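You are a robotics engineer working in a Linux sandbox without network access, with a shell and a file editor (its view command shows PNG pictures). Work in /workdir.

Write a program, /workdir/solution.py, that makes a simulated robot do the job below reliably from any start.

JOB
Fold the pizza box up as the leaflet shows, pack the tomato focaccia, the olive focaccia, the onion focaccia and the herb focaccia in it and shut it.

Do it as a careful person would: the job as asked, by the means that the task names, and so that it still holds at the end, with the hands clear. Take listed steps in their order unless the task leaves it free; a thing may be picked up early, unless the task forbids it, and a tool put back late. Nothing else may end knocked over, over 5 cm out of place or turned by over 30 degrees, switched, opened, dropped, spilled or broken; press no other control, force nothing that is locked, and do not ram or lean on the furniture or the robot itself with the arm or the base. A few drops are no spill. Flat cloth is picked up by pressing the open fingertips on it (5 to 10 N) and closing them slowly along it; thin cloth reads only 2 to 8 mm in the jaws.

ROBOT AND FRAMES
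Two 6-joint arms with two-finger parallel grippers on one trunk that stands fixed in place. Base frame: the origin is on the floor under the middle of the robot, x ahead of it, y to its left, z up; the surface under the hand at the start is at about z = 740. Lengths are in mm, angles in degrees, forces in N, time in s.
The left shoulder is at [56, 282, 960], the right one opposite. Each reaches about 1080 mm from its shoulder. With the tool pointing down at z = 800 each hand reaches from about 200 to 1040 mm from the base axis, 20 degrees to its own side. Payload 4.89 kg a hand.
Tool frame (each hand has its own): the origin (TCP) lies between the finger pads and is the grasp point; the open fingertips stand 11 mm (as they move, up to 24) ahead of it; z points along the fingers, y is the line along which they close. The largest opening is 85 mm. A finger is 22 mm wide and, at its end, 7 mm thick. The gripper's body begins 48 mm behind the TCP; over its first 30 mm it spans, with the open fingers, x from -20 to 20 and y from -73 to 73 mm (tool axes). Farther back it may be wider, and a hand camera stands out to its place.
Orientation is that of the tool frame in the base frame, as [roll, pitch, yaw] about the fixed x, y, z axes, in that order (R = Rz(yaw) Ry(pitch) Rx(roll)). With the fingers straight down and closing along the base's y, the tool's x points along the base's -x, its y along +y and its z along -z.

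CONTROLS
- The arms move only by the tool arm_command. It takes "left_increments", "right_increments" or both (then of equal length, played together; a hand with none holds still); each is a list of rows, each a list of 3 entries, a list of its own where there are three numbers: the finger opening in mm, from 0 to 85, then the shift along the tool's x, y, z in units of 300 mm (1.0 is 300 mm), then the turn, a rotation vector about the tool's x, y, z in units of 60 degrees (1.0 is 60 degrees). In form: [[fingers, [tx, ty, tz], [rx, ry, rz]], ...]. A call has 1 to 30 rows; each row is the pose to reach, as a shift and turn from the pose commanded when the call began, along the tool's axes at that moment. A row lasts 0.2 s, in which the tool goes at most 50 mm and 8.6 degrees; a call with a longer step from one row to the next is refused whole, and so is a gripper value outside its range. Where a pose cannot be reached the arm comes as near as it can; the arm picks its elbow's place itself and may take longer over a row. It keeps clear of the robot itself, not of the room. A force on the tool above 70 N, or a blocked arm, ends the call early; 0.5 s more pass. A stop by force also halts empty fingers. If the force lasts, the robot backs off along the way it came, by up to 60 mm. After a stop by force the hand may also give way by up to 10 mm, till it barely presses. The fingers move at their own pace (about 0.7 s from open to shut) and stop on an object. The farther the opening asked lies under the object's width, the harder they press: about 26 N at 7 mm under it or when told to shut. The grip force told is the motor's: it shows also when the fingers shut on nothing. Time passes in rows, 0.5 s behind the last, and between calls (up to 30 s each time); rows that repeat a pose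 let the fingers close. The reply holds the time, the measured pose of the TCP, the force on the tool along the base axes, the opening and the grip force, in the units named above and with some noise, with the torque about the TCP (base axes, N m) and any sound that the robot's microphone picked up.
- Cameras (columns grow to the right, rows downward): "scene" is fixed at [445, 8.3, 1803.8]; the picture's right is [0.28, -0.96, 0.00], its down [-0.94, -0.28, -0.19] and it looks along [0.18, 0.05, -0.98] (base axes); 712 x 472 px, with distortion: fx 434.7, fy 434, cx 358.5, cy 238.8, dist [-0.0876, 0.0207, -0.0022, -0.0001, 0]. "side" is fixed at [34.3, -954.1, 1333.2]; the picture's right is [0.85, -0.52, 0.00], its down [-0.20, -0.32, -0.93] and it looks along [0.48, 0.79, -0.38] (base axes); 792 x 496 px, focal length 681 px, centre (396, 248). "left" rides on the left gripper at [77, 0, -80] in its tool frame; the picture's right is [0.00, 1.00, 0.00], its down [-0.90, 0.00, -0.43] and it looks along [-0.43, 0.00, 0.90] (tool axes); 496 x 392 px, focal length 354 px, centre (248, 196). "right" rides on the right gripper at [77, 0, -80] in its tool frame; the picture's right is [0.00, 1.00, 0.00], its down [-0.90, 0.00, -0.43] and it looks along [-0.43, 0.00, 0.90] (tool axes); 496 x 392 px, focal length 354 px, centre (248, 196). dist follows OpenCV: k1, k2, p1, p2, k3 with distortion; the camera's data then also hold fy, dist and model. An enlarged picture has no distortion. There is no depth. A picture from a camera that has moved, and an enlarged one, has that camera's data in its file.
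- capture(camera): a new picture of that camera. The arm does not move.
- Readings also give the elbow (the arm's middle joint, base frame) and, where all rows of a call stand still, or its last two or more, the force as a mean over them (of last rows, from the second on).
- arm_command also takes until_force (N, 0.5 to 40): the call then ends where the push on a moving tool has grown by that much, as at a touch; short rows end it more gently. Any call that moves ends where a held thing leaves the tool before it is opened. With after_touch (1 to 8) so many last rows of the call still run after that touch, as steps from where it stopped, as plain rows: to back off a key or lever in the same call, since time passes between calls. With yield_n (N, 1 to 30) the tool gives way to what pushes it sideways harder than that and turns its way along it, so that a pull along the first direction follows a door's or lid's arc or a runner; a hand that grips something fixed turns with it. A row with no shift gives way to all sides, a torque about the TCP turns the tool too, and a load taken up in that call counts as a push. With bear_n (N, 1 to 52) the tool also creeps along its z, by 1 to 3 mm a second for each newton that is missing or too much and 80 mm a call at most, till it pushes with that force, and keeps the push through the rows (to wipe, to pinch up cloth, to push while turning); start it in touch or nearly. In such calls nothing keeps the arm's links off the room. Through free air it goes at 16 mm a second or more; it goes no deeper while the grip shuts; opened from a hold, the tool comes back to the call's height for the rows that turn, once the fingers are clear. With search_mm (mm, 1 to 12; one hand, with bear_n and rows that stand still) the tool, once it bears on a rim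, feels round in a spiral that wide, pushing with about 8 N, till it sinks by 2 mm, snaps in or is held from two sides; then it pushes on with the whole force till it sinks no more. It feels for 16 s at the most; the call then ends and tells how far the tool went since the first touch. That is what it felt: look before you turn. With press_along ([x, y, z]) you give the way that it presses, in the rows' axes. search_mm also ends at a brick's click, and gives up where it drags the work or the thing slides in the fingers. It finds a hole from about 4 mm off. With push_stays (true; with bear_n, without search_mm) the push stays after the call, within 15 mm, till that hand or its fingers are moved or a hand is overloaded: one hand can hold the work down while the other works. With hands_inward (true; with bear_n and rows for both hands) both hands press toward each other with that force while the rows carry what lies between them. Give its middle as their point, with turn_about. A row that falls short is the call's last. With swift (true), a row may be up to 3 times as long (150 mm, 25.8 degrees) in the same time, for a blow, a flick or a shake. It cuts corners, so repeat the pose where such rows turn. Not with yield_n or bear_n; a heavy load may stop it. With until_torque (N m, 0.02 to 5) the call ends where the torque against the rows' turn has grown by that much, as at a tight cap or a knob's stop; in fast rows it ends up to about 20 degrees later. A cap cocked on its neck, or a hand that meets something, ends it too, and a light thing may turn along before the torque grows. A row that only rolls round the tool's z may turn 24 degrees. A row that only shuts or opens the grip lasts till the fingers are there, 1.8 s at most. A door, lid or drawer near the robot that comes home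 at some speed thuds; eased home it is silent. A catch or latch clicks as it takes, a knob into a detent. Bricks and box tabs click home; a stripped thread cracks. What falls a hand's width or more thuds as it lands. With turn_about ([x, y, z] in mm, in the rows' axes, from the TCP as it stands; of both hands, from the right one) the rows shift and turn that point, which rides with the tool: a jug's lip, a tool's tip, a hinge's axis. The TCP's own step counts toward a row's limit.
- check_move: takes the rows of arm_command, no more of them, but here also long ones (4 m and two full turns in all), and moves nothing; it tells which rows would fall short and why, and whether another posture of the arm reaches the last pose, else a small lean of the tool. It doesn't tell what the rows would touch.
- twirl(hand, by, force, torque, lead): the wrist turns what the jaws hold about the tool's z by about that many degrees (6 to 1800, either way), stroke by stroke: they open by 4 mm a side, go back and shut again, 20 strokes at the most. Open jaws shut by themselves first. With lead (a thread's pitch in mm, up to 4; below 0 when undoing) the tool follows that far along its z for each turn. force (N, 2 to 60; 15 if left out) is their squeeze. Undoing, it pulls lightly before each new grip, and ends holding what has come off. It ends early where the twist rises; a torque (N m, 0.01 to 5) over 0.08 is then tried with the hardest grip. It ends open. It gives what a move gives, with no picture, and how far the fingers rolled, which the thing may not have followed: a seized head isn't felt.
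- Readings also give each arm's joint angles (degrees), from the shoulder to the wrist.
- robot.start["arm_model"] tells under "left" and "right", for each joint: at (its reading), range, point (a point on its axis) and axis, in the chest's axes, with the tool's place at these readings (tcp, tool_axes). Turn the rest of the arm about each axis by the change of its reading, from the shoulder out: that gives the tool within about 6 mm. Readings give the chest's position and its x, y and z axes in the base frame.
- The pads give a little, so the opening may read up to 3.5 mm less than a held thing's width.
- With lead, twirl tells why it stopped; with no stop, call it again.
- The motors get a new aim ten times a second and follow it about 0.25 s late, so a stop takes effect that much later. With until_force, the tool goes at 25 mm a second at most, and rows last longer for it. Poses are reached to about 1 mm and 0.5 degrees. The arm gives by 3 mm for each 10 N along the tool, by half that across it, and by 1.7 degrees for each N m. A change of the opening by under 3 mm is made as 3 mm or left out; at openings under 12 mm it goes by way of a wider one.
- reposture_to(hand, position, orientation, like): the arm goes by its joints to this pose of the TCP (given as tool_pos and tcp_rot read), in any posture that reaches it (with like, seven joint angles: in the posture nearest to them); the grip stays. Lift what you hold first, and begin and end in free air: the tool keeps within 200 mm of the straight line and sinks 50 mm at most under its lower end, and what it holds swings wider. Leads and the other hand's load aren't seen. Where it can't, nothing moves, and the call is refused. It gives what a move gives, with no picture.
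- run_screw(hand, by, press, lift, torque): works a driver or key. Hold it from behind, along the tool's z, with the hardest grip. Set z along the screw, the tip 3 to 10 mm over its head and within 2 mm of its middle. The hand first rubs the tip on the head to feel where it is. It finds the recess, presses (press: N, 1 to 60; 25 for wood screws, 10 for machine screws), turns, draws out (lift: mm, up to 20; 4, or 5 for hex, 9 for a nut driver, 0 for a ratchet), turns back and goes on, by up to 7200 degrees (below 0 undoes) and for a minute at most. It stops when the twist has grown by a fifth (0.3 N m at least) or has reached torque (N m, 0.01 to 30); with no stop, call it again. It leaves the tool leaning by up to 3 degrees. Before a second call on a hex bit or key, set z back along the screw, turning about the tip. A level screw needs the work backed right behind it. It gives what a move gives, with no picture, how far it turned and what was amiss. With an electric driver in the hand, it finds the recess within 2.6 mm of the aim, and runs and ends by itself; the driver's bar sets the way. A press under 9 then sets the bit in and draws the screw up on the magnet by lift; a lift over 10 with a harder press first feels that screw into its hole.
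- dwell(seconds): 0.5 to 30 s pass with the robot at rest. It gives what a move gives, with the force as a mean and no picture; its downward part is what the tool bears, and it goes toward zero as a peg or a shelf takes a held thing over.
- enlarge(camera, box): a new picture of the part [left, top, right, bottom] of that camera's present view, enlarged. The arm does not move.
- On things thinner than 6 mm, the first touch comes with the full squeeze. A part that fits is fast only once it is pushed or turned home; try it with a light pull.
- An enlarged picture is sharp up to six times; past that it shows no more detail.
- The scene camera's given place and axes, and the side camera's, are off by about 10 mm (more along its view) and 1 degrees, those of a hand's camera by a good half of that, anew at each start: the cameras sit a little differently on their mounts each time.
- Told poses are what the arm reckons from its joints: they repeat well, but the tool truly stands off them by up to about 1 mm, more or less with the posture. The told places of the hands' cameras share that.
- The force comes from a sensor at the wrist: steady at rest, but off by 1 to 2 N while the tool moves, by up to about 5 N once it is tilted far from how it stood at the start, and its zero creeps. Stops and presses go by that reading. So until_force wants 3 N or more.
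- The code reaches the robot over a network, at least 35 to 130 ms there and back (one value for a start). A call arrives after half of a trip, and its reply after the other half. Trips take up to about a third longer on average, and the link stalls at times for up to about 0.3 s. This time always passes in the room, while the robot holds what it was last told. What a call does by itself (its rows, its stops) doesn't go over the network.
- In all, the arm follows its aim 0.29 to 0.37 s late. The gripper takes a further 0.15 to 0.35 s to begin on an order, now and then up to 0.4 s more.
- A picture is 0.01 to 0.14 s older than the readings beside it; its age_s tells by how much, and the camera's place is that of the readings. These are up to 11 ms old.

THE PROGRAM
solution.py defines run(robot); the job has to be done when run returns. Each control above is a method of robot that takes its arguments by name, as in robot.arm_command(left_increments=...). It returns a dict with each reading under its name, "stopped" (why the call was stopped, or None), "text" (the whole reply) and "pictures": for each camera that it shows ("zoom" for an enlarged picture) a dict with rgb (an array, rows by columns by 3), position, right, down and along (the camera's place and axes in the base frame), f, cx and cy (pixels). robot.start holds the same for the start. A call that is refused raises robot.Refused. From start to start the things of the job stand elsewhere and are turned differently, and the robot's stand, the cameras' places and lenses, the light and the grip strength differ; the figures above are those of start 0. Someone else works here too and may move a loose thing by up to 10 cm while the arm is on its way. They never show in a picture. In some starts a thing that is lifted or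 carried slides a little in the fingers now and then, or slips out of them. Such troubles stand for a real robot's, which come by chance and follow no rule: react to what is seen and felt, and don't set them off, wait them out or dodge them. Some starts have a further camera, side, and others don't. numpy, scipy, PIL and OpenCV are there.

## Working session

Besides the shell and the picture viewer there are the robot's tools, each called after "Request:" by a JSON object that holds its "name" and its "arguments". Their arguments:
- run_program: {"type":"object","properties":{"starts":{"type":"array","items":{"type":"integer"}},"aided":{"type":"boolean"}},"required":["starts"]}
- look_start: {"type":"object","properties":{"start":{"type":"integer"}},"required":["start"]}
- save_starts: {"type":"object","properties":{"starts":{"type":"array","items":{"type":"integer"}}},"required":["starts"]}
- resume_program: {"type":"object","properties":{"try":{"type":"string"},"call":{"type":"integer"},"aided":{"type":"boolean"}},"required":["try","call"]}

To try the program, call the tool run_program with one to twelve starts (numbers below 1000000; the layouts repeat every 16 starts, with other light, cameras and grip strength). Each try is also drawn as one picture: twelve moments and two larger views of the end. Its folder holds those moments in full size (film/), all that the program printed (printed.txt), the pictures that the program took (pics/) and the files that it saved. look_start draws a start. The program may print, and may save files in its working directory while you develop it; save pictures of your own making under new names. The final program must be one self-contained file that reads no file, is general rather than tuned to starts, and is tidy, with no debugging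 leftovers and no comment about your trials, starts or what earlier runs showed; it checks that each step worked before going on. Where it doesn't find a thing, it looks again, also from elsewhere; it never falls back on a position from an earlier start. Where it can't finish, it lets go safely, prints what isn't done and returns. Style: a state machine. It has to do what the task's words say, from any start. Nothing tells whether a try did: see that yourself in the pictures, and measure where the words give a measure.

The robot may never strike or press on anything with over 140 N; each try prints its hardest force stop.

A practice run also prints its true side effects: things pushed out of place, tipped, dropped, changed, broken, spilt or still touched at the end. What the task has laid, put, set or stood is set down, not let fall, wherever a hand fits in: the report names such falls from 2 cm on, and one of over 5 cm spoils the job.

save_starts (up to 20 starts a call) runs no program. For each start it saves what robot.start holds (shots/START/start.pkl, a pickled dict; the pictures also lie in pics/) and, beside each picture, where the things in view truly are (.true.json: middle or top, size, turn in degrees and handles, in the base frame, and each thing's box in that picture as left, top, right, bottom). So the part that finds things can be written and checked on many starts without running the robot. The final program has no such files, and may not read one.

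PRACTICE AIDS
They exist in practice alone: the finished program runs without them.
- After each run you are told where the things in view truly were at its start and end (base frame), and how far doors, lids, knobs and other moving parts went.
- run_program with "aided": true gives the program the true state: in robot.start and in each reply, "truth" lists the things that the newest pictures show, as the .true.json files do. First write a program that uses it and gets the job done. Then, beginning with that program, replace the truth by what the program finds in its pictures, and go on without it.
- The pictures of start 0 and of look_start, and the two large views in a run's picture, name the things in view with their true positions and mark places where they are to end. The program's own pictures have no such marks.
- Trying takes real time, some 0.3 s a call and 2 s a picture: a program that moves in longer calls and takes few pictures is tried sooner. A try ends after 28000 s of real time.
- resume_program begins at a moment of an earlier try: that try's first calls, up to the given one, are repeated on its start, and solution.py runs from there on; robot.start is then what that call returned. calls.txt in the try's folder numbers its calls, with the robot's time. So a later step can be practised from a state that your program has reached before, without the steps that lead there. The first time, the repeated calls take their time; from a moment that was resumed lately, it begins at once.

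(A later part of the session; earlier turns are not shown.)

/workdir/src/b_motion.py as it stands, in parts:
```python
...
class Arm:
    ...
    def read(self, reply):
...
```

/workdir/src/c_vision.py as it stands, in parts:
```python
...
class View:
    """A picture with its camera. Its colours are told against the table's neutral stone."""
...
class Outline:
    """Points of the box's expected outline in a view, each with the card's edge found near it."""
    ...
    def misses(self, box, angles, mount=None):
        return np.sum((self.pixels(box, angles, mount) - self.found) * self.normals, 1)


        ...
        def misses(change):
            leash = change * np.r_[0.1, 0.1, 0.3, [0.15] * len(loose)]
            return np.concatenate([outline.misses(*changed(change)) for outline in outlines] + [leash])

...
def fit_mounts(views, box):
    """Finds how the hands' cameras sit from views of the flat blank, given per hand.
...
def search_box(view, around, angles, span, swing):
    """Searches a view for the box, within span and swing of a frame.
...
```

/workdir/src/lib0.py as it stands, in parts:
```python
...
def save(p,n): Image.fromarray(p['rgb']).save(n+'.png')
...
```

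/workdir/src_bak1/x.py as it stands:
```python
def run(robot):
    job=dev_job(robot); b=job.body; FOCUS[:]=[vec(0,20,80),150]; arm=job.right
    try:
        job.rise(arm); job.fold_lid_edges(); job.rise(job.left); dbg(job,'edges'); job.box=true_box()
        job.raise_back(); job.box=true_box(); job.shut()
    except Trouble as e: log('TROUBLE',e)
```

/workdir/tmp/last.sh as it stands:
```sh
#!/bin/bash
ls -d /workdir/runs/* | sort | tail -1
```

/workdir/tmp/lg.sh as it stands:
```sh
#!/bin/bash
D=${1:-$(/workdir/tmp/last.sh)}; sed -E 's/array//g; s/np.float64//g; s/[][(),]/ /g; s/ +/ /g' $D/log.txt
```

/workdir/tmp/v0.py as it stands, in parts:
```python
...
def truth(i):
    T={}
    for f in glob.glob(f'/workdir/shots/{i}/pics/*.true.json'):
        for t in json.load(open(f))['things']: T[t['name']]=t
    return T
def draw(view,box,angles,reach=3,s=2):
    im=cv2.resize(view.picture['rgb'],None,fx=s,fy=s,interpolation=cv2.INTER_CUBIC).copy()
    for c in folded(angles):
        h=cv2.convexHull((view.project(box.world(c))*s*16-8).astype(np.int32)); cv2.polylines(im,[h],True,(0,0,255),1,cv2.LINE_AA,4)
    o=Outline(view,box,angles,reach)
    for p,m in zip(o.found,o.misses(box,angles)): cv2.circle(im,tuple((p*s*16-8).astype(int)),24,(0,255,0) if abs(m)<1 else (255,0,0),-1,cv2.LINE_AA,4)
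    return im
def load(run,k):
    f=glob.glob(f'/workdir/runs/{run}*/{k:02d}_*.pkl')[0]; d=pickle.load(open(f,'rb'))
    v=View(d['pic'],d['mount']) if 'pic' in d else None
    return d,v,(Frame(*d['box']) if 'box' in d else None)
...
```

```bash
cd /workdir; cat src/d_job.py
```

```text
# ---------------------------------------------------------------------------- working the card

HOLD_N, EDGE_N = 45.0, 20.0
CLEAR = 130.0               # fingertips at this height pass over the open box
WALL = 51.0                 # the height of the folded walls


class Crease:
    """A panel's hinge in the box frame: a point of it, the way the flat panel runs from it,
    the panel's width, and the way it starts to fold."""

    def __init__(self, point, out, width, up=EZ):
        self.point, self.out, self.width, self.up = vec(*point), out, width, up

    def along(self, angle):
        return self.out * cos(angle) + self.up * sin(angle)

    def back(self, angle):
        """The normal of the face that is pushed."""
        return self.out * sin(angle) - self.up * cos(angle)

    def face(self, angle, reach):
        return self.point + self.along(angle) * reach + self.back(angle) * CARD / 2

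    def touch(self, angle, reach, rot):
        """Where the shut fingertips are when they touch the panel at that angle."""
        return touching(self.face(angle, reach), self.back(angle), rot)


def touching(point, normal, rot):
    """Where the middle of the fingertips is when their end touches a face at that point."""
    lead = np.clip((rot.T @ normal)[:2] / 0.05, -1, 1) * TIP_HALF
    return point + rot[:, :2] @ lead


def lid_crease(wall):
    return Crease(vec(0, 96.5, 1.5) + 48 * vec(0, cos(wall), sin(wall)), EY, 183)


class Hands:
    """The hands' moves on the box, all given in the box frame."""

    def __init__(self, robot):
        self.body = Body(robot)
        self.left, self.right = self.body.left, self.body.right
        self.box = None

    def pose(self, tip, rot, width=0.0):
        """The waypoint for the fingertips at a place and in an attitude."""
        rot = self.box.axes @ rot
        return self.box.world(tip) - tip_reach(width) * rot[:, 2], rot, width

    def tip(self, arm):
        return self.box.local(arm.pos + tip_reach(arm.aim_width) * arm.rot[:, 2])

    def rise(self, arm, height=CLEAR):
        lift = TABLE + height - (arm.pos + tip_reach(arm.aim_width) * arm.rot[:, 2])[2]
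        if lift > 2:
            self.body.move(arm, (arm.aim_pos + lift * EZ, arm.aim_rot, arm.aim_width))

    def travel(self, arm, tip, rot, width=0.0, height=CLEAR):
        """Goes over everything to the place, or above it."""
        self.rise(arm, height)
        self.body.move(arm, self.pose(vec(tip[0], tip[1], max(height, tip[2])), rot, width))

    def approach(self, arm, tip, rot, width=0.0, height=CLEAR):
        """Goes above the place, then down to it, feeling its way at the last."""
        self.travel(arm, tip, rot, width, height)
        if height - tip[2] > 80:
            self.body.move(arm, self.pose(vec(tip[0], tip[1], tip[2] + 60), rot, width))
        self.body.move(arm, self.pose(tip, rot, width), step=15, until_force=7)
        arm.tare()

    def stand_back(self, arm):
        if arm is self.left and self.tip(arm)[1] < 340:
            self.travel(arm, vec(-20, 370, 160), attitude(-45), arm.aim_width)
        if arm is self.right and self.tip(arm)[1] > -170:
            self.travel(arm, vec(-20, -200, 160), attitude(45), arm.aim_width)

    def pin(self, arm, spot, rot, force=HOLD_N, top=CARD):
        """Pins the card to the table with one hand, unless it does so already."""
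        if not arm.holding or norm(self.tip(arm)[:2] - spot) > 15:
            self.stand_back(self.left if arm is self.right else self.right)
            self.approach(arm, vec(*spot, top + 9), rot)
        if arm.force[2] < 0.7 * force and not self.body.press(arm, force, -EZ, push_stays=True):
            raise Trouble("the holding hand found nothing to press on")

    def pry(self, arm, crease, angle):
        """Presses on a flat panel's cut edge and lets the friction carry it up."""
        rot, out = attitude(), self.box.axes @ crease.out
        edge = touching(crease.point + crease.out * crease.width, crease.out, rot) * vec(1, 1, 0)
        start = edge + 8 * crease.out
        self.approach(arm, start + 8 * EZ, rot, height=75)
        for _ in range(3):
            self.body.move(arm, self.pose(start - 4 * EZ, rot), self.pose(edge - 3 * crease.out - 4 * EZ, rot), step=5)
            passed = 0
            while arm.force @ out < 0.88 * EDGE_N and passed < 12:
                more = np.clip((EDGE_N - arm.force @ out) / 2.2, 1.5, 6)
                self.body.move(arm, (arm.aim_pos - more * out, arm.aim_rot, 0.0), step=5)
                passed = (edge - self.tip(arm)) @ crease.out
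            if passed < 12:
                arc = [self.box.axes @ (crease.along(a) - crease.out) * crease.width + 3 * EZ - out
                       for a in np.linspace(0, angle, int(angle * crease.width / 290) + 1)[1:]]
                self.body.play({arm: [(arm.aim_pos + shift, arm.aim_rot, 0.0) for shift in arc]})
            dbg(self, 'pried', passed)
            if arm.force @ out > 2:
                return start
            self.body.move(arm, self.pose(start + EZ * max(4, 0.6 * self.tip(arm)[2]), rot), step=10)
        raise Trouble("a panel would not lift")

    def sweep_pose(self, crease, angle):
        """The pose in which an upright finger has pushed a panel to that angle, up to 90."""
        tip = touching(crease.face(angle, crease.width), crease.out, attitude()) - crease.out * 3 - EZ * 11
        return self.pose(vec(*tip[:2], max(tip[2], 1.5)), attitude())

    def settle(self, arm, waypoint, seconds=8):
        """Makes up for the arm's give, then keeps the crease bent so that it takes a set."""
        for _ in range(2):
            miss = waypoint[0] - arm.pos
            if norm(miss) > 1:
                self.body.move(arm, (arm.aim_pos + miss, *waypoint[1:]), step=3)
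        self.body.wait(seconds)

    def raise_panel(self, arm, crease, now, angle, aside=0.0):
        """Folds a panel over from where it stands now. A flat one is first pried up; the finger
        then works aside from there along Y, clear of the holding hand."""
        rot = attitude()
        low = touching(crease.point + crease.out * crease.width, crease.out, rot) * vec(1, 1, 0) + 8 * crease.out
        if now < 12:
            self.pry(arm, crease, 36)
            self.body.move(arm, self.pose(low + EZ * max(4, 0.6 * self.tip(arm)[2]), rot), step=10)
        else:
            self.approach(arm, low + aside * EY + 8 * EZ, rot, height=75)
        crease = Crease(crease.point + aside * EY, crease.out, crease.width)
        sweep = [self.sweep_pose(crease, a) for a in range(20, 91, 10)]
        if angle > 125:
            over = self.pose(crease.face(angle, crease.width), rot)
        else:
            over = self.pose(crease.touch(angle, crease.width - 11, rot), rot)
        self.body.move(arm, self.pose(low + aside * EY + 1.5 * EZ, rot), *sweep, over, step=10)
        self.settle(arm, over)
        dbg(self, 'over', angle)
        self.body.move(arm, sweep[-1], sweep[-3] if angle > 125 else sweep[2], step=14)

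    def fold_ear(self, arm, side, end, angle):
        """Pushes an ear round its upright crease; end is 1 at the back and -1 at the front."""
        crease, rot = Crease((92.5 * side, 93.2 * end, 22), end * EY, 56, up=-side * EX), attitude(0, 28, -90 * end)

        def pushed(to, give=0.7):
            return self.pose(touching(crease.face(to, 42) - give * crease.back(to), crease.back(to), rot), rot)

        self.approach(arm, touching(crease.point + crease.out * 36 + 22 * side * EX, side * EX, rot), rot, height=75)
        self.body.move(arm, *[pushed(a) for a in np.r_[0:angle:12, angle]], step=12)
        self.settle(arm, pushed(angle, 0))
        dbg(self, 'ear over', angle)
        self.body.move(arm, *[pushed(a) for a in np.arange(angle - 15, 65, -15)], step=12)

    def lift_front(self):
        """Pries the front's free edge up and curls the front toward the base."""
        arm, rot = self.right, attitude()
        self.pry(arm, Crease((0, -144.5, 1.5), -EY, 54), 55)
        self.body.move(arm, self.pose(vec(0, -160, 58), rot), self.pose(vec(0, -135, 68), rot), step=6)
        dbg(self, 'curled')
        self.body.wait(3)
        self.body.move(arm, self.pose(vec(0, -175, 45), rot), self.pose(vec(0, -215, 30), rot), step=14)

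    def straddle(self, inner, lean, width):
        """The waypoint with the gripping edge of the right hand's inner fingertip at (Y, Z)."""
        middle = vec(0, *inner) - width / 2 * vec(0, cos(lean), sin(lean))
        return self.pose(middle, attitude(0, lean, 90), width)

    def roll_front(self):
        """Rolls the front over the ears with one finger, comes down astride the wall
        and pinches the inner wall's foot over its slots."""
        arm = self.right
        self.approach(arm, vec(0, -225, 22), attitude(), 0.0)
        self.body.move(arm, self.straddle((-210, 26), 25, 40), step=14)
        arc = [(-185, 36), (-165, 50), (-135, 68), (-110, 78), (-95, 81), (-83, 78), (-72, 71), (-65, 62), (-62, 51)]
        self.body.move(arm, *[self.straddle(point, 25, 40) for point in arc], step=8)
        dbg(self, 'rolled')
        down = ((40, 20), (30, 10), (22, 0))
        self.body.move(arm, *[self.straddle((-62.3, z), lean, 36 / cos(lean)) for z, lean in down], step=4)
        dbg(self, 'astride')
        for y, z, width in ((-85, 20, 27), (-85.5, 8, 27), (-90.5, 8, 14), (-93.6, 8, 0)):
            self.body.move(arm, *[self.pose(vec(0, y, z), attitude(), width)] * 2, step=4)
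            dbg(self, 'pinch', arm.width, arm.grip)
        self.body.set_width(arm, 30)
        self.rise(arm, 75)

    def press_wall(self, x):
        """Presses on the front wall's top till its tabs click home."""
        arm, before = self.right, self.body.clicks
        self.approach(arm, vec(x, -93, WALL + 9), attitude(), height=75)
        for force in (24, 35, 46):
            self.body.press(arm, force, -EZ)
            dbg(self, 'pressed', force, self.body.clicks)
            if self.body.clicks > before:
                break
        self.rise(arm, 75)

    def wing_pose(self, wall, lid, width, back=0.0):
        """The left hand at the near wing, with the back wall and the lid at these angles."""
        rot = attitude(-90, 48 - (wall + lid), -90)
        grip = lid_crease(wall).point + turn(EX, wall + lid) @ vec(-87, 127, 21)
        return self.pose(grip + (12 - back) * rot[:, 2], rot, width)

    def raise_back(self, now):
        """Takes the lid by a wing and creases the back wall with it."""
        arm = self.left
        self.rise(arm)
        self.body.move(arm, self.wing_pose(now, 0, 26, 120))
        self.body.move(arm, self.wing_pose(now, 0, 26, 50))
        self.body.move(arm, self.wing_pose(now, 0, 26), step=15, until_force=7)
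        self.body.set_width(arm, 0)
        dbg(self, 'gripped', arm.width, arm.grip)
        if not 1.5 < arm.width < 7:
            raise Trouble("the wing is not in the fingers")
        self.body.move(arm, *[self.wing_pose(a, 0, 0) for a in np.arange(now, 90, 6)], self.wing_pose(92, 2, 0), step=20)
        self.body.wait(8)
        dbg(self, 'held')
        self.body.move(arm, *[self.wing_pose(a, 0, 0) for a in range(84, 53, -6)], step=20)
        self.body.set_width(arm, 26)
        self.body.move(arm, self.wing_pose(54, 0, 26, 90), step=25)

    def lid_pose(self, wall, lid, reach, lean, width):
        """The left hand with its front finger on the lid's outer face."""
        panel, across = lid_crease(wall), vec(0, cos(lean), -sin(lean))
        offset = width / 2 + (6.5 if across @ panel.back(wall + lid) > 0 else 0)
        return self.pose(panel.face(wall + lid, reach) + across * offset, attitude(0, lean, -90), width)

    def flap_pose(self, lid, flap, reach):
        """The right hand's fingertips on the flap's outer face."""
        panel, rot = lid_crease(90), attitude(0, 30, 90)
        crease = Crease(panel.point + panel.along(90 + lid) * panel.width, EY, 40)
        return self.pose(crease.touch(90 + lid + flap, reach, rot), rot)

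    def lower_lid(self, now):
        """Pushes the lid over from behind while the right hand holds the front wall. The rear
        finger then backs the lid, as the right hand tucks the flap in, and the front one presses it home."""
        left, right, move = self.left, self.right, self.body.move
        under = min(22, now - 12)
        move(left, self.lid_pose(50, 0, 300, 68, 0), *[self.lid_pose(under, 0, r, 68, 0) for r in (270, 215, 165)])
        up = [(40, 0, 160, 66), (58, 4, 140, 63), (75, 8, 120, 59), (90, 12, 100, 55)]
        move(left, *[self.lid_pose(*step, 0) for step in up], step=15)
        move(left, self.lid_pose(90, 24, 125, 52, 85))
        move(left, *[self.lid_pose(90, *step, 85) for step in [(34, 110, 46), (44, 96, 40), (52, 86, 35)]], step=12)
        dbg(self, 'half')
        self.rise(right, 64)
        move(right, self.pose(vec(0, -150, 80), attitude(0, 30, 90)), step=25)
        move(left, *[self.lid_pose(90, *step, 85) for step in [(62, 76, 29), (70, 73, 25), (74, 78, 25)]], step=6)
        dbg(self, 'low')
        move(right, *[self.flap_pose(74, a, 30) for a in (35, 50, 65, 80, 95, 111)], step=8)
        dbg(self, 'tucked', shot=True)
        steps = [(76, 29, 77.3), (78, 26, 76.7), (80, 22, 76.2), (81, 20, 76)]
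        self.body.play({left: [self.lid_pose(90, a, reach, 25, 85) for a, _, reach in steps],
                        right: [self.flap_pose(a, 111, reach) for a, reach, _ in steps]})
        dbg(self, 'entered', shot=True)
        move(right, *[self.pose(tip, attitude(0, 30, 90)) for tip in (vec(0, -105, 66), vec(0, -160, 110))], step=15)
        move(left, *[self.lid_pose(90, a, 75, 25, 85) for a in (86, 90, 92)], step=4)
        self.body.wait(8)
        dbg(self, 'down', shot=True)
        move(left, *[(left.aim_pos + shift, left.aim_rot, 85) for shift in (vec(0, 4, 10), vec(0, 20, 120))], step=10)


# ---------------------------------------------------------------------------- the job

SIDES, WINGS = [("side", NEAR), ("side", FAR)], [("wing", NEAR), ("wing", FAR)]
BACK_EARS, FRONT_EARS = [("back ear", FAR), ("back ear", NEAR)], [("front ear", NEAR), ("front ear", FAR)]
FRONT = ["front wall", "wall top", "inner wall"]
SLOTS = dict(zip(KINDS, [(39, 38), (-39, 38), (39, -28), (-39, -28)]))
GRIP, GAPE = 43.0, 62.0     # the openings that hold a piece and that pass over it
WORK_Y = 90.0               # both hands reach all of the box best with its base here


class Job(Hands):
    """The states of the job. Each looks, does one thing if it is still to be done,
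    and returns the state that comes next."""

    def __init__(self, robot):
        super().__init__(robot)
        self.angles, self.mounts = {}, {}
        self.scene_error = np.zeros(3)
        self.edge, self.things = None, np.zeros((0, 3))
        self.pieces, self.packed, self.carried = {}, [], None

    # ------------------------------------------------------------------------ looking

    def view(self, arm):
< truncated lines 289-290 >
...View(self.body.look(arm.side), self.mounts.get(arm.side))

    def scene(self):
        view = View(self.body.look("scene"))
        view.mount = np.r_[view.axes @ self.scene_error, 0, 0, 0]
        return view

    def park(self, arm):
        """Takes a hand out of the scene camera's way."""
        self.rise(arm, 230)
        self.body.move(arm, (vec(400, 470 if arm is self.left else -470, 1010), attitude(), arm.aim_width))

    def see(self, arm, y, loose=(), height=166):
        """Measures the box's place and the loose creases with a hand above that Y."""
        rot = attitude(-90 if arm is self.left else 90)
        for attempt in range(4):
            self.travel(arm, vec(0, y, height + 40 * (attempt // 2)), rot, 85.0, min(height, CLEAR))
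            view = self.view(arm)
            box, angles = self.box, dict(self.angles)
            if attempt:
                box = search_box(view if attempt < 3 else self.scene(), box, angles, 120, 30)[0]
            for name in loose:
                angles[name] = guess_angle(view, box, angles, name)
            box, angles, count, share = fit_box([view], box, angles, loose)
            dbg_see(self, view, box, angles, loose, count, share)
            if count > 50 and share > 0.5:
                moved = norm(box.origin - self.box.origin)
                self.box, self.angles = box, angles
                if moved < 25:
                    return view
        raise Trouble("the box does not look as it should")

    def look_round(self):
        """Notes where the board and the food lie."""
        view = self.scene()
        blobs = blobs_on_table(view, view.bread | view.board, TABLE + BOARD, self.edge)
        points = np.vstack([self.things] + [blob[::3] for blob in blobs if len(blob) > 60])
        self.things = points[self.gaps(self.box, points) > 0]

    def gaps(self, box, points):
        """How far points lie from the ground that the box covers in that place."""
        local = box.local(points)[:, :2]
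        return np.min([outside_by(local, corners[:, :2]) for corners in folded(self.angles)], 0)

    # ------------------------------------------------------------------------ getting ready

    def survey(self):
        for arm in (self.left, self.right):
            self.park(arm)
        view = self.scene()
        self.box, score, _ = search_box(view, Frame((750, 130, TABLE), 0), {}, 340, 40)
        self.box = fit_box([view], self.box, {}, reaches=(4, 2))[0]
        self.edge = find_edge(view, self.box)
        if score < 0.6 or self.edge is None:
            raise Trouble("the flat box and the table's edge are not to be seen")
        return self.calibrate

    def calibrate(self):
        """Finds how the hands' cameras sit, from three views of the blank each."""
        stand, views = Frame((min(self.box.origin[0], 700), self.box.origin[1], TABLE), 0), {}
        places = {self.right: [((-70, -20, 270), 0), ((0, -130, 240), 90), ((0, -50, 170), 90)],
                  self.left: [((-70, 120, 270), 0), ((0, 230, 240), -90), ((0, 90, 170), -90)]}
        for arm in places:
            for place, spin in places[arm]:
                self.body.move(arm, (stand.world(place), attitude(spin), 85.0))
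                views.setdefault(arm.side, []).append(self.view(arm))
            if arm is self.right:
                self.park(arm)
        start = search_box(views[LEFT][0], self.box, {}, 60, 5)[0]
        mounts, box, share = fit_mounts(views, start)
        dbg_cal(self, views, mounts, box, share)
        if share < 0.6:
            return self.survey
        view = self.scene()
        error = box.origin - fit_box([view], search_box(view, box, {}, 60, 5)[0], {}, reaches=(4, 2))[0].origin
        self.mounts, self.box = mounts, box
        self.scene_error, self.edge = self.scene_error + error, self.edge + error[0]
        return self.place_blank

    def work_place(self, room):
        """The best place for the box: near the table's edge, with that room at its front."""
        least = min(15.0, self.gaps(self.box, self.things).min(initial=1e3) - 2)
        for y in np.arange(WORK_Y, WORK_Y + 300, 5):
            goal = Frame((self.edge + 110, y, TABLE), 0)
            shares = np.linspace(0.125, 1, 8)
            way = [Frame(self.box.origin + f * (goal.origin - self.box.origin), self.box.yaw) for f in shares]
            way += [Frame(goal.origin, (1 - f) * self.box.yaw) for f in shares]
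            x, ahead = np.abs(goal.local(self.things)[:, :2]).T
            if not np.any((x < 70) & (ahead < room)) and all(np.all(self.gaps(box, self.things) > least) for box in way):
                return goal
        raise Trouble("there is no room for the box")

    def was_moved(self):
        """Whether the scene camera shows the box elsewhere than it was last seen."""
        found, score, score_here = search_box(self.scene(), self.box, self.angles, 120, 20)
        dbg(self, 'moved?', score, score_here, found.origin - self.box.origin)
        if score > score_here + 0.12 and norm(found.origin - self.box.origin) > 15:
            self.box = found
            return True
        return False

    def drag(self, shift, y):
        """Drags the box by two fingertips pressed on it at that Y."""
        arm = self.left
        self.stand_back(self.right)
        self.approach(arm, vec(0, y, CARD + 9), attitude(0, 15, 0), 85.0)
        if self.was_moved():
            return
        if not self.body.press(arm, 12, -EZ):
            raise Trouble("the dragging hand found nothing to press on")
        self.body.bear(arm, 12, -EZ, arm.rows([(arm.aim_pos + shift * (1 + 3 / norm(shift)), arm.aim_rot, 85.0)], 10))
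        self.box = Frame(self.box.origin + shift, self.box.yaw)

    def swivel(self):
        """Turns the blank square about a light pin, by pushing on the edge of a wing."""
        arm, pivot, side = self.left, vec(0, -10, 0), NEAR if self.box.yaw > 0 else FAR
        self.pin(self.right, pivot[:2], attitude(0, 35, 90), 7)
        edge = vec((127 + TIP_HALF[0]) * side, 250, 0)
        self.approach(arm, edge + vec(12 * side, 0, 9), attitude(), height=75)
        way, centre = [self.pose(edge + 12 * side * EX, attitude())], self.box.world(pivot)
        for yaw in np.linspace(self.box.yaw, 0, 5):
            self.box = Frame(centre - turn(EZ, yaw) @ pivot, yaw)
            way.append(self.pose(edge, attitude()))
        self.body.move(arm, *way, self.pose(edge + vec(10 * side, 0, 10), attitude()), step=6)

    def misplaced(self, room):
        """The shift that takes the box to its work place, unless it is about there."""
        self.look_round()
        shift = self.work_place(room).origin - self.box.origin
        dbg(self, 'goal', self.box.origin + shift, shift, self.box.yaw)
        return None if -14 < shift[0] < 7 and -20 < shift[1] < 10 else shift

    def place_blank(self):
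        self.see(self.left, 93)
        shift = self.misplaced(265)
        if shift is not None:
            self.drag(shift, 40)
        elif abs(self.box.yaw) > 3:
            self.swivel()
        else:
            return self.fold_sides
        return self.place_blank

    # ------------------------------------------------------------------------ folding

    def fold_sides(self):
        self.pin(self.right, (0, -10), attitude(0, 35, 90))
        self.see(self.left, 93, SIDES)
        for name in SIDES:
            if self.angles[name] < 60:
                crease = Crease((91.5 * name[1], -10, 1.5), name[1] * EX, 48.5)
                self.raise_panel(self.left, crease, self.angles[name], 141, 35)
                self.angles[name] = 80
                return self.fold_sides
        return self.fold_back_ears

    def fold_back_ears(self):
        self.pin(self.right, (0, -10), attitude(0, 35, 90))
        self.see(self.left, 93, SIDES + BACK_EARS)
        for name in BACK_EARS:
            if self.angles[name] < 70:
                self.fold_ear(self.left, name[1], 1, 152)
                self.angles[name] = 87
                return self.fold_back_ears
        return self.fold_front_ears

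    def fold_front_ears(self):
        self.pin(self.left, (0, 30), attitude(0, 35, -90))
        self.see(self.right, -93, SIDES + FRONT_EARS)
        for name in FRONT_EARS:
            if self.angles[name] < 70:
                self.fold_ear(self.right, name[1], -1, 146)
                self.angles[name] = 85
                return self.fold_front_ears
        return self.fold_front

    def fold_front(self):
        self.pin(self.left, (0, 30), attitude(0, 35, -90))
        self.lift_front()
        self.angles.update({"front wall": 20, "wall top": 25, "inner wall": 10})
        self.see(self.right, -138, FRONT)
        self.roll_front()
        self.angles.update({name: 90 for name in FRONT + SIDES + FRONT_EARS})
        self.see(self.right, -93, ["front wall"])
        for x in (0, 50, -50):
            if self.body.clicks < 2:
                self.press_wall(x)
        return self.shift_box

    def shift_box(self):
        self.stand_back(self.right)
        self.see(self.left, 93)
        shift = self.misplaced(135)
        if shift is None:
            return self.fold_lid_edges
        self.drag(shift, 220)
        return self.shift_box

    def fold_lid_edges(self):
        self.pin(self.right, (0, 205), attitude(-8, 40, 82))
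        self.see(self.left, 330, WINGS + ["flap"])
        for name in WINGS:
            if self.angles[name] < 84:
                crease = Crease((87 * name[1], 212, 1.5), name[1] * EX, 40)
                self.raise_panel(self.left, crease, self.angles[name], 156, 55)
                self.angles[name] = 92
                return self.fold_lid_edges
        if self.angles["flap"] < 48:
            self.raise_panel(self.left, Crease((0, 327.5, 1.5), EY, 40), self.angles["flap"], 98)
            self.angles["flap"] = 62
            return self.fold_lid_edges
        return self.fold_back

    def fold_back(self):
        self.pin(self.right, (45, 36), attitude(0, 35, 90))
        self.see(self.left, 340, ["back wall"], 260)
        if self.angles["back wall"] > 24:
            return self.find_piece
        self.raise_back(self.angles["back wall"])
        self.angles["back wall"] = 35
        return self.fold_back

    # ------------------------------------------------------------------------ packing

    def grasp_attitude(self, piece):
        """The most upright attitude, with the jaws across the piece, in which the right hand reaches it."""
        out = heading(piece.origin - self.right.points[0])
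        leans = grid(np.arange(-25, 26, 5), np.arange(-20, 21, 5))
        options = []
        for yaw in out + wrap(piece.yaw - out, 180) + vec(0, 180, -180):
            if abs(yaw - out) < 125:
                options += [(abs(along) + 3 * abs(across) + abs(yaw - out) / 30, yaw, along, across) for along, across in leans]
        for _, yaw, along, across in sorted(options):
            rot = turn(EZ, yaw) @ attitude(0, np.hypot(along, across), heading((along, across)))
            if all(self.right.slack(piece.origin + z * EZ - TIP * rot[:, 2], rot) > 2 for z in (0, 80)):
                return rot, yaw, along
        raise Trouble("a piece lies out of reach")

    def hover(self, piece):
        """Looks at a piece from close above, and notes all the pieces in view."""
        rot = self.grasp_attitude(piece)[0]
        self.rise(self.right, 100)
        self.body.move(self.right, (piece.origin + 100 * EZ - tip_reach(GAPE) * rot[:, 2], rot, GAPE))
        view = self.view(self.right)
        seen = find_pieces(view, TABLE + BOARD)
        for kind, found in find_pieces(view, TABLE).items():
            if kind in seen and not on_board(view, seen[kind]):
                seen[kind] = found
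        dbg_pieces(self, view, seen)
        self.pieces.update(seen)
        return seen

    def wanted(self):
        return next(kind for kind in KINDS if kind not in self.packed)

    def find_piece(self):
        kind = self.wanted()
        self.rise(self.right)
        if kind in self.pieces and kind in self.hover(self.pieces.pop(kind)):
            return self.pick_piece
        self.park(self.right)
        view = self.scene()
        blobs = [blob for blob in blobs_on_table(view, view.bread, TABLE + 25, self.edge) if len(blob) > 60]
        for blob in sorted(blobs, key=lambda blob: blob[:, 0].mean()):
            if self.gaps(self.box, blob).mean() > 0:
                if kind in self.hover(Frame((*blob.mean(0)[:2], TABLE + BOARD), 0)):
                    return self.pick_piece
        raise Trouble(f"the {kind} focaccia is not to be seen")

    def pick_piece(self):
        arm, kind = self.right, self.wanted()
        before = self.pieces[kind]
        piece = self.hover(before).get(kind)
        if piece is None:
            return self.find_piece
        if norm(piece.origin - before.origin) > 12 or abs(wrap(piece.yaw - before.yaw, 180)) > 12:
            return self.pick_piece
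        rot, yaw, along = self.grasp_attitude(piece)
        low = piece.origin + (4 + 31 * abs(rot[2, 1]) + 11 * abs(rot[2, 0])) * EZ - tip_reach(GAPE) * rot[:, 2]
        self.body.move(arm, (low + 40 * EZ, rot, GAPE))
        self.body.move(arm, (low, rot, GAPE), step=10, until_force=4)
        self.body.play({arm: arm.stay(3, 52) + arm.stay(3, GRIP)})
        dbg(self, 'gripped', arm.width, arm.grip)
        self.carried = Frame(piece.origin - low, yaw), along
        self.body.move(arm, (low + 15 * EZ, rot, GRIP), (low + 65 * EZ, rot, GRIP), step=15)
        return self.put_piece

    def put_piece(self):
        arm, kind = self.right, self.wanted()
        held, along = self.carried
        rot = attitude(0, along, 0)
        over = self.pose(vec(*SLOTS[kind], 80), rot, GRIP)
        self.body.move(arm, over, step=30)
        view = self.view(arm)
        foot = arm.pos[2] + held.origin[2]
        seen = find_pieces(view, foot)
        dbg_pieces(self, view, seen)
        piece = seen[kind]
        off = self.box.world(vec(*SLOTS[kind], CARD)) - piece.origin
        self.body.move(arm, (arm.aim_pos + off * vec(1, 1, 0), *over[1:]))
        self.body.move(arm, (arm.aim_pos + off[2] * EZ, *over[1:]), step=10, until_force=4)
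        dbg(self, 'set', arm.width, arm.grip)
        self.body.play({arm: arm.stay(4, 55)})
        self.rise(arm, 80)
        self.carried = None
        view = self.see(arm, -93)
        dbg_pieces(self, view, find_pieces(view, TABLE + CARD))
        self.packed.append(kind)
        return self.find_piece if len(self.packed) < 4 else self.shut

    # ------------------------------------------------------------------------ shutting

    def shut(self):
        self.pin(self.right, (0, -88), attitude(0, 40, 90), 20, WALL + 4)
        self.lower_lid(self.angles["back wall"])
        self.angles.update({"back wall": 90, "lid": 90, "flap": 90})
        self.stand_back(self.left)
        self.body.wait(10)
        dbg_end(self)
        return None
```

```bash
cd /workdir; cat src/dev.py src/x.py src/e_run.py
```

```text
from PIL import Image
import pickle,traceback,time
np.set_printoptions(precision=1,suppress=True,linewidth=200)
LOG=open('log.txt','w')
def log(*a): print(*a,file=LOG,flush=True)
TRUTH={}
SHOT=[0]; PK=[0]
VERBOSE=[True]
class Spy:
    def __init__(s,r): s.r=r; s.start=r.start; s.n=0; s.Refused=r.Refused; s.t=0; s.aided='truth' in r.start; s.take(r.start)
    def take(s,r):
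        for t in r.get('truth',[]) or []: TRUTH[t['name']]=t
        s.t=r.get('t',s.t)
        if r.get('heard'): log('   HEARD',r['heard'])
        for l in r.get('text','').split('\n'):
            if 'short' in l: log('   TEXT',l[:160])
        if r.get('stopped'): log('   STOP',r['stopped'][:110])
    def __getattr__(s,n):
        f=getattr(s.r,n)
        def g(*a,**k):
            r=f(*a,**k); s.n+=1; s.take(r); return r
        return g
ABBR={'left side':'nS','right side':'fS','left back ear':'nB','right back ear':'fB','left front ear':'nF','right front ear':'fF','front wall':'FW','wall top':'WT','inner wall':'IW','left lid wing':'nW','right lid wing':'fW','lid flap':'FL','back wall':'BW','lid':'LID'}
MINE={('side',-1):'nS',('side',1):'fS',('back ear',-1):'nB',('back ear',1):'fB',('front ear',-1):'nF',('front ear',1):'fF','front wall':'FW','wall top':'WT','inner wall':'IW',('wing',-1):'nW',('wing',1):'fW','flap':'FL','back wall':'BW','lid':'LID'}
SEEN={}
def true_box():
    b=TRUTH['pizza box']; c=np.array(b['centre'])
    return Frame((c[0],c[1],740),b['yaw'])
def true_angles(): return {ABBR[k[10:]]:t['now'] for k,t in TRUTH.items() if 'now' in t}
def changes():
    ch={k:v for k,v in true_angles().items() if abs(v-SEEN.get(k,0))>1.5}; SEEN.update(ch)
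    return ' '.join(f'{k}={v:.0f}' for k,v in ch.items())
CAMS={}
FOCUS=[vec(0,-60,40),110]
def zoom_on(job,cam,centre,half):
    if cam not in CAMS: CAMS[cam]=job.body.look(cam)
    p=CAMS[cam]
    d=centre-np.array(p['position']); z=d@p['along']
    u=p['cx']+p['f']*(d@p['right'])/z; v=p['cy']+p['f']*(d@p['down'])/z; r=half*p['f']/z
    H,W=p['rgb'].shape[:2]
    return job.body.look(cam,[max(0,u-r*1.5),max(0,v-r),min(W,u+r*1.5),min(H,v+r)])
def dbg(job,*a,shot=False):
    R=job.body.robot; n=R.n
    if shot and VERBOSE[0]:
        p=zoom_on(job,'side',job.box.world(FOCUS[0]),FOCUS[1]); Image.fromarray(p['rgb']).save(f'shot{SHOT[0]:02d}.png'); SHOT[0]+=1
    if R.aided and VERBOSE[0]: job.body.look('side')
    hs=[]
    for arm in(job.left,job.right):
        if not arm.holding and job.tip(arm)[2]<125: hs+=[arm.side[0].upper(),job.tip(arm),'F',arm.force@job.box.axes]
    log(f' #{n}',*[round(x,1) if isinstance(x,float) else x for x in a],'|',changes(),'|',*hs)
def dump(tag,**k):
    pickle.dump(dict(truth=dict(TRUTH),**k),open(f'{PK[0]:02d}_{tag}.pkl','wb')); PK[0]+=1; return PK[0]-1
def dbg_see(job,view,box,angles,loose,count,share):
    R=job.body.robot; n=R.n
    k=dump('see',pic=view.picture,mount=view.mount,box=(job.box.origin,job.box.yaw),angles=job.angles,loose=loose)
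    e=[]
    if R.aided:
        tb=true_box(); e=['err',(box.origin-tb.origin)[:2],round(box.yaw-tb.yaw,1)]
    T=true_angles()
    log(f' #{n} see{k}',count,round(share,2),'moved',job.box.local(box.origin)[:2],round(box.yaw-job.box.yaw,1),*e,*[f'{MINE[x]}={angles[x]:.0f}'+(f'({T.get(MINE[x],0):.0f})' if R.aided else '') for x in loose],'|',changes())
def dbg_cal(job,views,mounts,box,share):
    dump('cal',pics={s:[v.picture for v in views[s]] for s in views},box=(job.box.origin,job.box.yaw))
    log(' cal',mounts,box.origin,round(box.yaw,1),round(share,2),*([TRUTH['pizza box']['centre'],TRUTH['pizza box']['yaw']] if job.body.robot.aided else []))
def dbg_pieces(job,view,seen):
    k=dump('pcs',pic=view.picture,mount=view.mount); o=[]
    for n,p in seen.items():
        t=TRUTH.get(f'{n} focaccia')
        o+=[n,p.origin,round(p.yaw)]+(['err',p.origin+[0,0,10.5]-t['centre'],round(wrap(p.yaw-t['yaw'],180)),'tilt',t['tilt'],';'] if t else [])
    log(f' #{job.body.robot.n} pcs{k}',*o)
def dbg_end(job):
    for tip,rot in((vec(0,-93,166),attitude(90)),(vec(-230,0,60),attitude(0,35,0)),(vec(0,-230,60),attitude(90,35,90))):
        job.travel(job.right,tip,rot,85.0); job.body.move(job.right,job.pose(tip,rot,85.0)); v=job.view(job.right)
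        dump('end',pic=v.picture,mount=v.mount,box=(job.box.origin,job.box.yaw),angles=job.angles)
    dbg(job,'end',shot=True); job.rise(job.right,200)
def snapshot(job,state):
    d={k:v for k,v in job.__dict__.items() if k not in('body','left','right')}
    def pack(v):
        if isinstance(v,Frame): return ('F',v.origin,v.yaw)
        if isinstance(v,dict): return {k:pack(x) for k,x in v.items()}
        if isinstance(v,tuple): return tuple(map(pack,v))
        return v
    n=job.body.robot.n+OFFSET[0]
    pickle.dump((state.__name__,pack(d),job.body.clicks,[(a.aim_width,a.holding) for a in(job.left,job.right)]),open(f'state{n:04d}.pk','wb'))
    log(f'== {state.__name__} @{n} t={job.body.robot.t:.0f}')
OFFSET=[0]
def restore(job,blob):
    name,d,job.body.clicks,arms=pickle.loads(blob)
    def un(v):
        if isinstance(v,tuple) and len(v)==3 and isinstance(v[0],str) and v[0]=='F': return Frame(v[1],v[2])
        if isinstance(v,dict): return {k:un(x) for k,x in v.items()}
        if isinstance(v,tuple): return tuple(map(un,v))
        return v
    job.__dict__.update(un(d))
    for a,(w,h) in zip((job.left,job.right),arms): a.aim_width,a.holding=w,h
    return getattr(job,name)
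RESUME=None; STOP_AT=None
def run(robot):
    job=Job(Spy(robot)); state=job.survey
    if RESUME: OFFSET[0]=RESUME[0]; state=restore(job,RESUME[1])
    from collections import Counter; visits=Counter()
    try:
        while state and state.__name__!=STOP_AT:
            snapshot(job,state); visits[state.__name__]+=1
            if visits[state.__name__]>9: break
            state=state()
    except Exception: log(traceback.format_exc()[-700:])


def run(robot):
    job = Job(robot)
    state = job.survey
    while state:
        state = state()
```

```bash
cd /workdir; tmp/lg.sh runs/036_start2 | tail -32; echo ------; tmp/lg.sh runs/036_start6 | tail -22; echo -----; tmp/lg.sh runs/036_start4 | head -12; cat tmp/v0.py; cat tmp/v5.py; nproc
```

```text
== fold_front_ears @126 t=241
 #135 see10 173 0.96 moved -1. -0.5 -0.3 err 0.9 0.1 0.0 nS=74 74 fS=76 76 nF=-2 -1 fF=-2 -1 | 
 #139 ear over 146 | nS=77 nF=141 | R -56.9 -65.6 18.8 F 0.9 -1. 0.4 
== fold_front_ears @141 t=282
 #145 see11 178 0.95 moved 0.6 -0.3 -0.2 err -0.5 -0.2 -0.2 nS=77 77 fS=76 76 nF=93 83 fF=-2 -1 | nF=83
 #149 ear over 146 | fF=141 | R 56.9 -64.6 18.6 F -0.2 -1.3 -0.5 
== fold_front_ears @151 t=311
 #155 see12 178 0.95 moved 1.3 -0.8 -0.3 err 0.8 -2. -0.5 nS=76 77 fS=77 76 nF=116 83 fF=89 83 | fF=83
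== fold_front @155 t=316
 #161 pried 5.1 | WT=15 IW=52 | R 0.7 -170.9 45.2 F 1.6 -5.2 4.1 
 #163 curled | WT=0 IW=23 | R -0.1 -135. 68.2 F -0.1 -0.2 -0.6 
 #170 see13 210 0.99 moved 0.5 0.6 -0.1 err 1.2 -1.5 -0.6 FW=5 -0 WT=-38 0 IW=56 23 | 
 #175 rolled | | R -0.2 -79.6 42.1 F 0.9 -0.4 1.4 
 #177 astride | | R -0.6 -80.7 22.2 F -0.1 0.2 0.4 
 #179 pinch 26.8 0.0 | | R -0.5 -85. 19.9 F -0.1 0.4 -0.3 
 #181 pinch 26.8 0.0 | | R -0. -85.8 8.3 F -0.3 0.2 -0.2 
 #183 pinch 13.9 0.1 | | R 0.2 -90.5 8.4 F 0.1 0.6 -0.9 
 #185 pinch 0.0 25.7 | | R 0.1 -93.8 7.6 F 0.4 0.7 0. 
 #192 see14 55 0.24 moved -0.2 -0.6 -0.0 err 1. -2. 0.4 FW=5 -0 | 
 #195 see15 56 0.32 moved -13.8 -100.5 -3.0 err -11.8 -102. -2.6 FW=52 -0 | 
 #198 see16 63 0.3 moved -13.2 -105.4 -1.9 err -11.2 -107. -1.5 FW=96 -0 | 
 #202 see17 58 0.26 moved -0.4 -0.7 0.0 err -0.1 -2.2 0.4 FW=6 -0 | 
Traceback most recent call last :
 File "solution.py" line 1342 in run
 state=state 
 File "solution.py" line 1101 in fold_front
 self.see self.right -93 "front wall" 
 ~~~~~~~~^^^^^^^^^^^^^^^^^^^^^^^^^^^^^^^^^
 File "solution.py" line 948 in see
 raise Trouble "the box does not look as it should" 
<run_path>.Trouble: the box does not look as it should

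------
 #173 curled | WT=0 IW=22 | R 0.1 -135.2 67.7 F 0. -0.6 -0.6 
 #180 see14 201 0.93 moved 0.4 0.6 -0.1 err 1.3 -0.8 -0.1 FW=4 -0 WT=-36 0 IW=55 22 | 
 #185 rolled | | R -0.1 -80.5 42.6 F -1.2 -0.6 -0.8 
 #187 astride | | R -0. -80.6 21.8 F -0.3 -0. 0.2 
 #189 pinch 26.7 0.0 | | R 0.5 -84.9 20.2 F 0.1 0.2 -0.1 
 #191 pinch 26.7 0.1 | | R -0. -85.2 8.1 F 0.1 -0.2 0. 
 #193 pinch 13.9 0.1 | | R -0.2 -91. 7.8 F 0.3 -0.2 0. 
 #195 pinch 0.0 26.1 | | R -0.1 -93.9 8.1 F -0.2 0.3 0. 
 #202 see15 57 0.25 moved -0.3 -1.7 0.2 err -0. -2.6 0.1 FW=5 -0 | 
 #205 see16 43 0.26 moved -14.3 -110. -3.5 err -16. -110.5 -3.6 FW=60 -0 | 
 #208 see17 48 0.23 moved 13.3 -95.4 2.7 err 11.8 -96.5 2.6 FW=59 -0 | 
 #212 see18 5 0.03 moved -130.2 -53.8 -12.2 err -130.9 -52.2 -12.2 FW=60 -0 | 
Traceback most recent call last :
 File "solution.py" line 1342 in run
 state=state 
 File "solution.py" line 1101 in fold_front
 self.see self.right -93 "front wall" 
 ~~~~~~~~^^^^^^^^^^^^^^^^^^^^^^^^^^^^^^^^^
 File "solution.py" line 948 in see
 raise Trouble "the box does not look as it should" 
<run_path>.Trouble: the box does not look as it should

-----
== survey @0 t=0
== calibrate @3 t=4
 TEXT right hand out of reach approached as far as the arm can: row 2 row 2: joint 3 at its end 1 is at the shoulder ; short by 36.0 mm and 0.0 degrees 
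 cal {'right': -2. -0.2 5. 0.6 -0.5 -0.1 'left': 1.7 -3.1 -0.5 0.2 -0.7 0.2 } 764.5 229.6 740. 1.2 0.0 764.0 229.0 741.0 1.0
== survey @23 t=35
== calibrate @27 t=42
 TEXT right hand out of reach approached as far as the arm can: row 2 row 2: joint 3 at its end 1 is at the shoulder ; short by 36.0 mm and 0.0 degrees 
 cal {'right': -1.3 -0.4 5. 0.6 -0.6 -0.1 'left': 1.9 -3.1 -0.4 0.2 -0.7 0.2 } 764.5 229.4 740. 1.1 0.0 764.0 229.0 741.0 1.0
== survey @47 t=72
== calibrate @51 t=79
 TEXT right hand out of reach approached as far as the arm can: row 2 row 2: joint 3 at its end 1 is at the shoulder ; short by 36.0 mm and 0.0 degrees 
 cal {'right': -2. -0.1 5. 0.6 -0.5 -0.3 'left': 1. -3.6 -0.4 0.1 -0.6 0.1 } 764.6 229.6 740. 1.3 0.0 764.0 229.0 741.0 1.0
import sys,json,glob,pickle,time
for f in('a_head','b_motion','c_vision'): exec(open(f'/workdir/src/{f}.py').read())
from PIL import Image
np.set_printoptions(precision=1,suppress=True,linewidth=200)
def truth(i):
    T={}
    for f in glob.glob(f'/workdir/shots/{i}/pics/*.true.json'):
        for t in json.load(open(f))['things']: T[t['name']]=t
    return T
def draw(view,box,angles,reach=3,s=2):
    im=cv2.resize(view.picture['rgb'],None,fx=s,fy=s,interpolation=cv2.INTER_CUBIC).copy()
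    for c in folded(angles):
        h=cv2.convexHull((view.project(box.world(c))*s*16-8).astype(np.int32)); cv2.polylines(im,[h],True,(0,0,255),1,cv2.LINE_AA,4)
    o=Outline(view,box,angles,reach)
    for p,m in zip(o.found,o.misses(box,angles)): cv2.circle(im,tuple((p*s*16-8).astype(int)),24,(0,255,0) if abs(m)<1 else (255,0,0),-1,cv2.LINE_AA,4)
    return im
def load(run,k):
    f=glob.glob(f'/workdir/runs/{run}*/{k:02d}_*.pkl')[0]; d=pickle.load(open(f,'rb'))
    v=View(d['pic'],d['mount']) if 'pic' in d else None
    return d,v,(Frame(*d['box']) if 'box' in d else None)
LONG={('side',-1):'left side',('side',1):'right side',('back ear',-1):'left back ear',('back ear',1):'right back ear',('front ear',-1):'left front ear',('front ear',1):'right front ear',('wing',-1):'left lid wing',('wing',1):'right lid wing','flap':'lid flap'}
def tangles(d): return {n:d['truth']['pizza box '+LONG.get(n,n)]['now'] for n in PANELS if 'pizza box '+str(LONG.get(n,n)) in d['truth']}
def tbox(d): b=d['truth']['pizza box']; return Frame((*b['centre'][:2],740),b['yaw'])
def grey(a,s=2): return cv2.resize(np.repeat((np.clip(a,0,1)*255).astype(np.uint8)[...,None],3,2),None,fx=s,fy=s)
exec(open('/workdir/tmp/v0.py').read())
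acc=[]
for run in('035_start8','035_start2','035_start1'):
    d,_,b=load(run,0); V={s:[View(p) for p in d['pics'][s]] for s in d['pics']}
    m,b,sh=fit_mounts(V,search_box(V['left'][0],b,{},60,5)[0]); print(m,b.origin,b.yaw,sh)
    X,Y=np.meshgrid(np.arange(60,150,.25),np.arange(120,380,.25),indexing='ij')
    for v in V['left']:
        for sx in(1,-1):
            px=v.project(b.world(np.stack([sx*X,Y,0*X+2],-1))); c=lookup(v.card,px); w=v.sees(px,3)&(lookup(v.dark,px)<.5)
            acc.append(np.where(w,c,np.nan))
M=np.nanmedian(acc,0)
for y in(150,152,155,160,165,170,175,180,185,190,195,200,300,305,308,312,316,320,322,324,326,330,340,350,354,358,362,366):
    col=M[:,int((y-120)*4)]; print(y,60+np.argmax(col<.5)/4,end='; ')
print([120+(400+np.argmax(M[int((x-60)*4),400:]<.5))/4 for x in(60,65,70)],[120+np.argmax(M[int((x-60)*4)]<.5)/4 for x in(100,110,120,127,130,134,136)])
2
```

```bash
cd /workdir; cat > tmp/v7.py <<'E'
exec(open('/workdir/tmp/v0.py').read())
d,_,b=load(sys.argv[1],0); V={s:[View(p) for p in d['pics'][s]] for s in d['pics']}
m,b,sh=fit_mounts(V,search_box(V['left'][0],b,{},60,5)[0]); print(m,b.origin,b.yaw,sh)
rows=[]
for s in V:
    rows.append(np.hstack([draw(v,b,{},s=1) for v in V[s]]))
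    print([(o.expected,int(np.sum(np.abs(o.misses(b,{}))<2))) for o in [Outline(v,b,{},3) for v in V[s]]])
Image.fromarray(np.vstack(rows)).save('/workdir/tmp/o.png')
E
python3 tmp/v7.py 036_start4; python3 - <<'E'
exec(open('/workdir/tmp/v0.py').read())
for i in range(16):
    T=truth(i); b=T['pizza box']; print(i,b['centre'][:2],b['yaw'],[ (k,np.round(t['centre'][:2]),t['yaw']) for k,t in T.items() if 'board' in k], ''.join(k[:2]+' ' for k,t in sorted(((k,t) for k,t in T.items() if 'focaccia' in k),key=lambda a:a[1]['centre'][0])))
E
```

```text
{'right': array([-2. , -0.2,  5. ,  0.6, -0.5, -0.1]), 'left': array([ 1.7, -3.1, -0.5,  0.2, -0.7,  0.2])} [764.5 229.6 740. ] 1.2139273535508601 0.0
[(238, 224), (204, 192), (133, 0)]
[(242, 236), (198, 190), (153, 0)]
0 [623.0, 130.0] -4.0 [] he on ol to 
1 [621.0, 51.0] 12.0 [] to ol on he 
2 [837.0, 134.0] 15.0 [('focaccia board', array([ 818., -247.]), -28.0)] to ol fo on he 
3 [750.0, 148.0] 5.0 [] to ol on he 
4 [764.0, 229.0] 1.0 [] he on ol to 
5 [792.0, 42.0] -5.0 [] to ol on he 
6 [627.0, 121.0] -3.0 [] to ol on he 
7 [773.0, 162.0] -11.0 [('focaccia board', array([ 885., -332.]), -120.0)] to ol fo on he 
8 [797.0, -2.0] -12.0 [] he on ol to 
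9 [741.0, 265.0] -7.0 [('focaccia board', array([ 770., -254.]), 32.0)] he on fo ol to 
10 [800.0, 233.0] 7.0 [] he on ol to 
11 [822.0, 68.0] 14.0 [] he on ol to 
12 [752.0, 133.0] -4.0 [('focaccia board', array([ 807., -390.]), -5.0)] ol to fo on he 
13 [802.0, 164.0] 0.0 [] to ol on he 
14 [823.0, 194.0] 16.0 [('focaccia board', array([ 854., -247.]), 18.0)] he on fo ol to 
15 [835.0, 98.0] -2.0 [] he ol on to 
```

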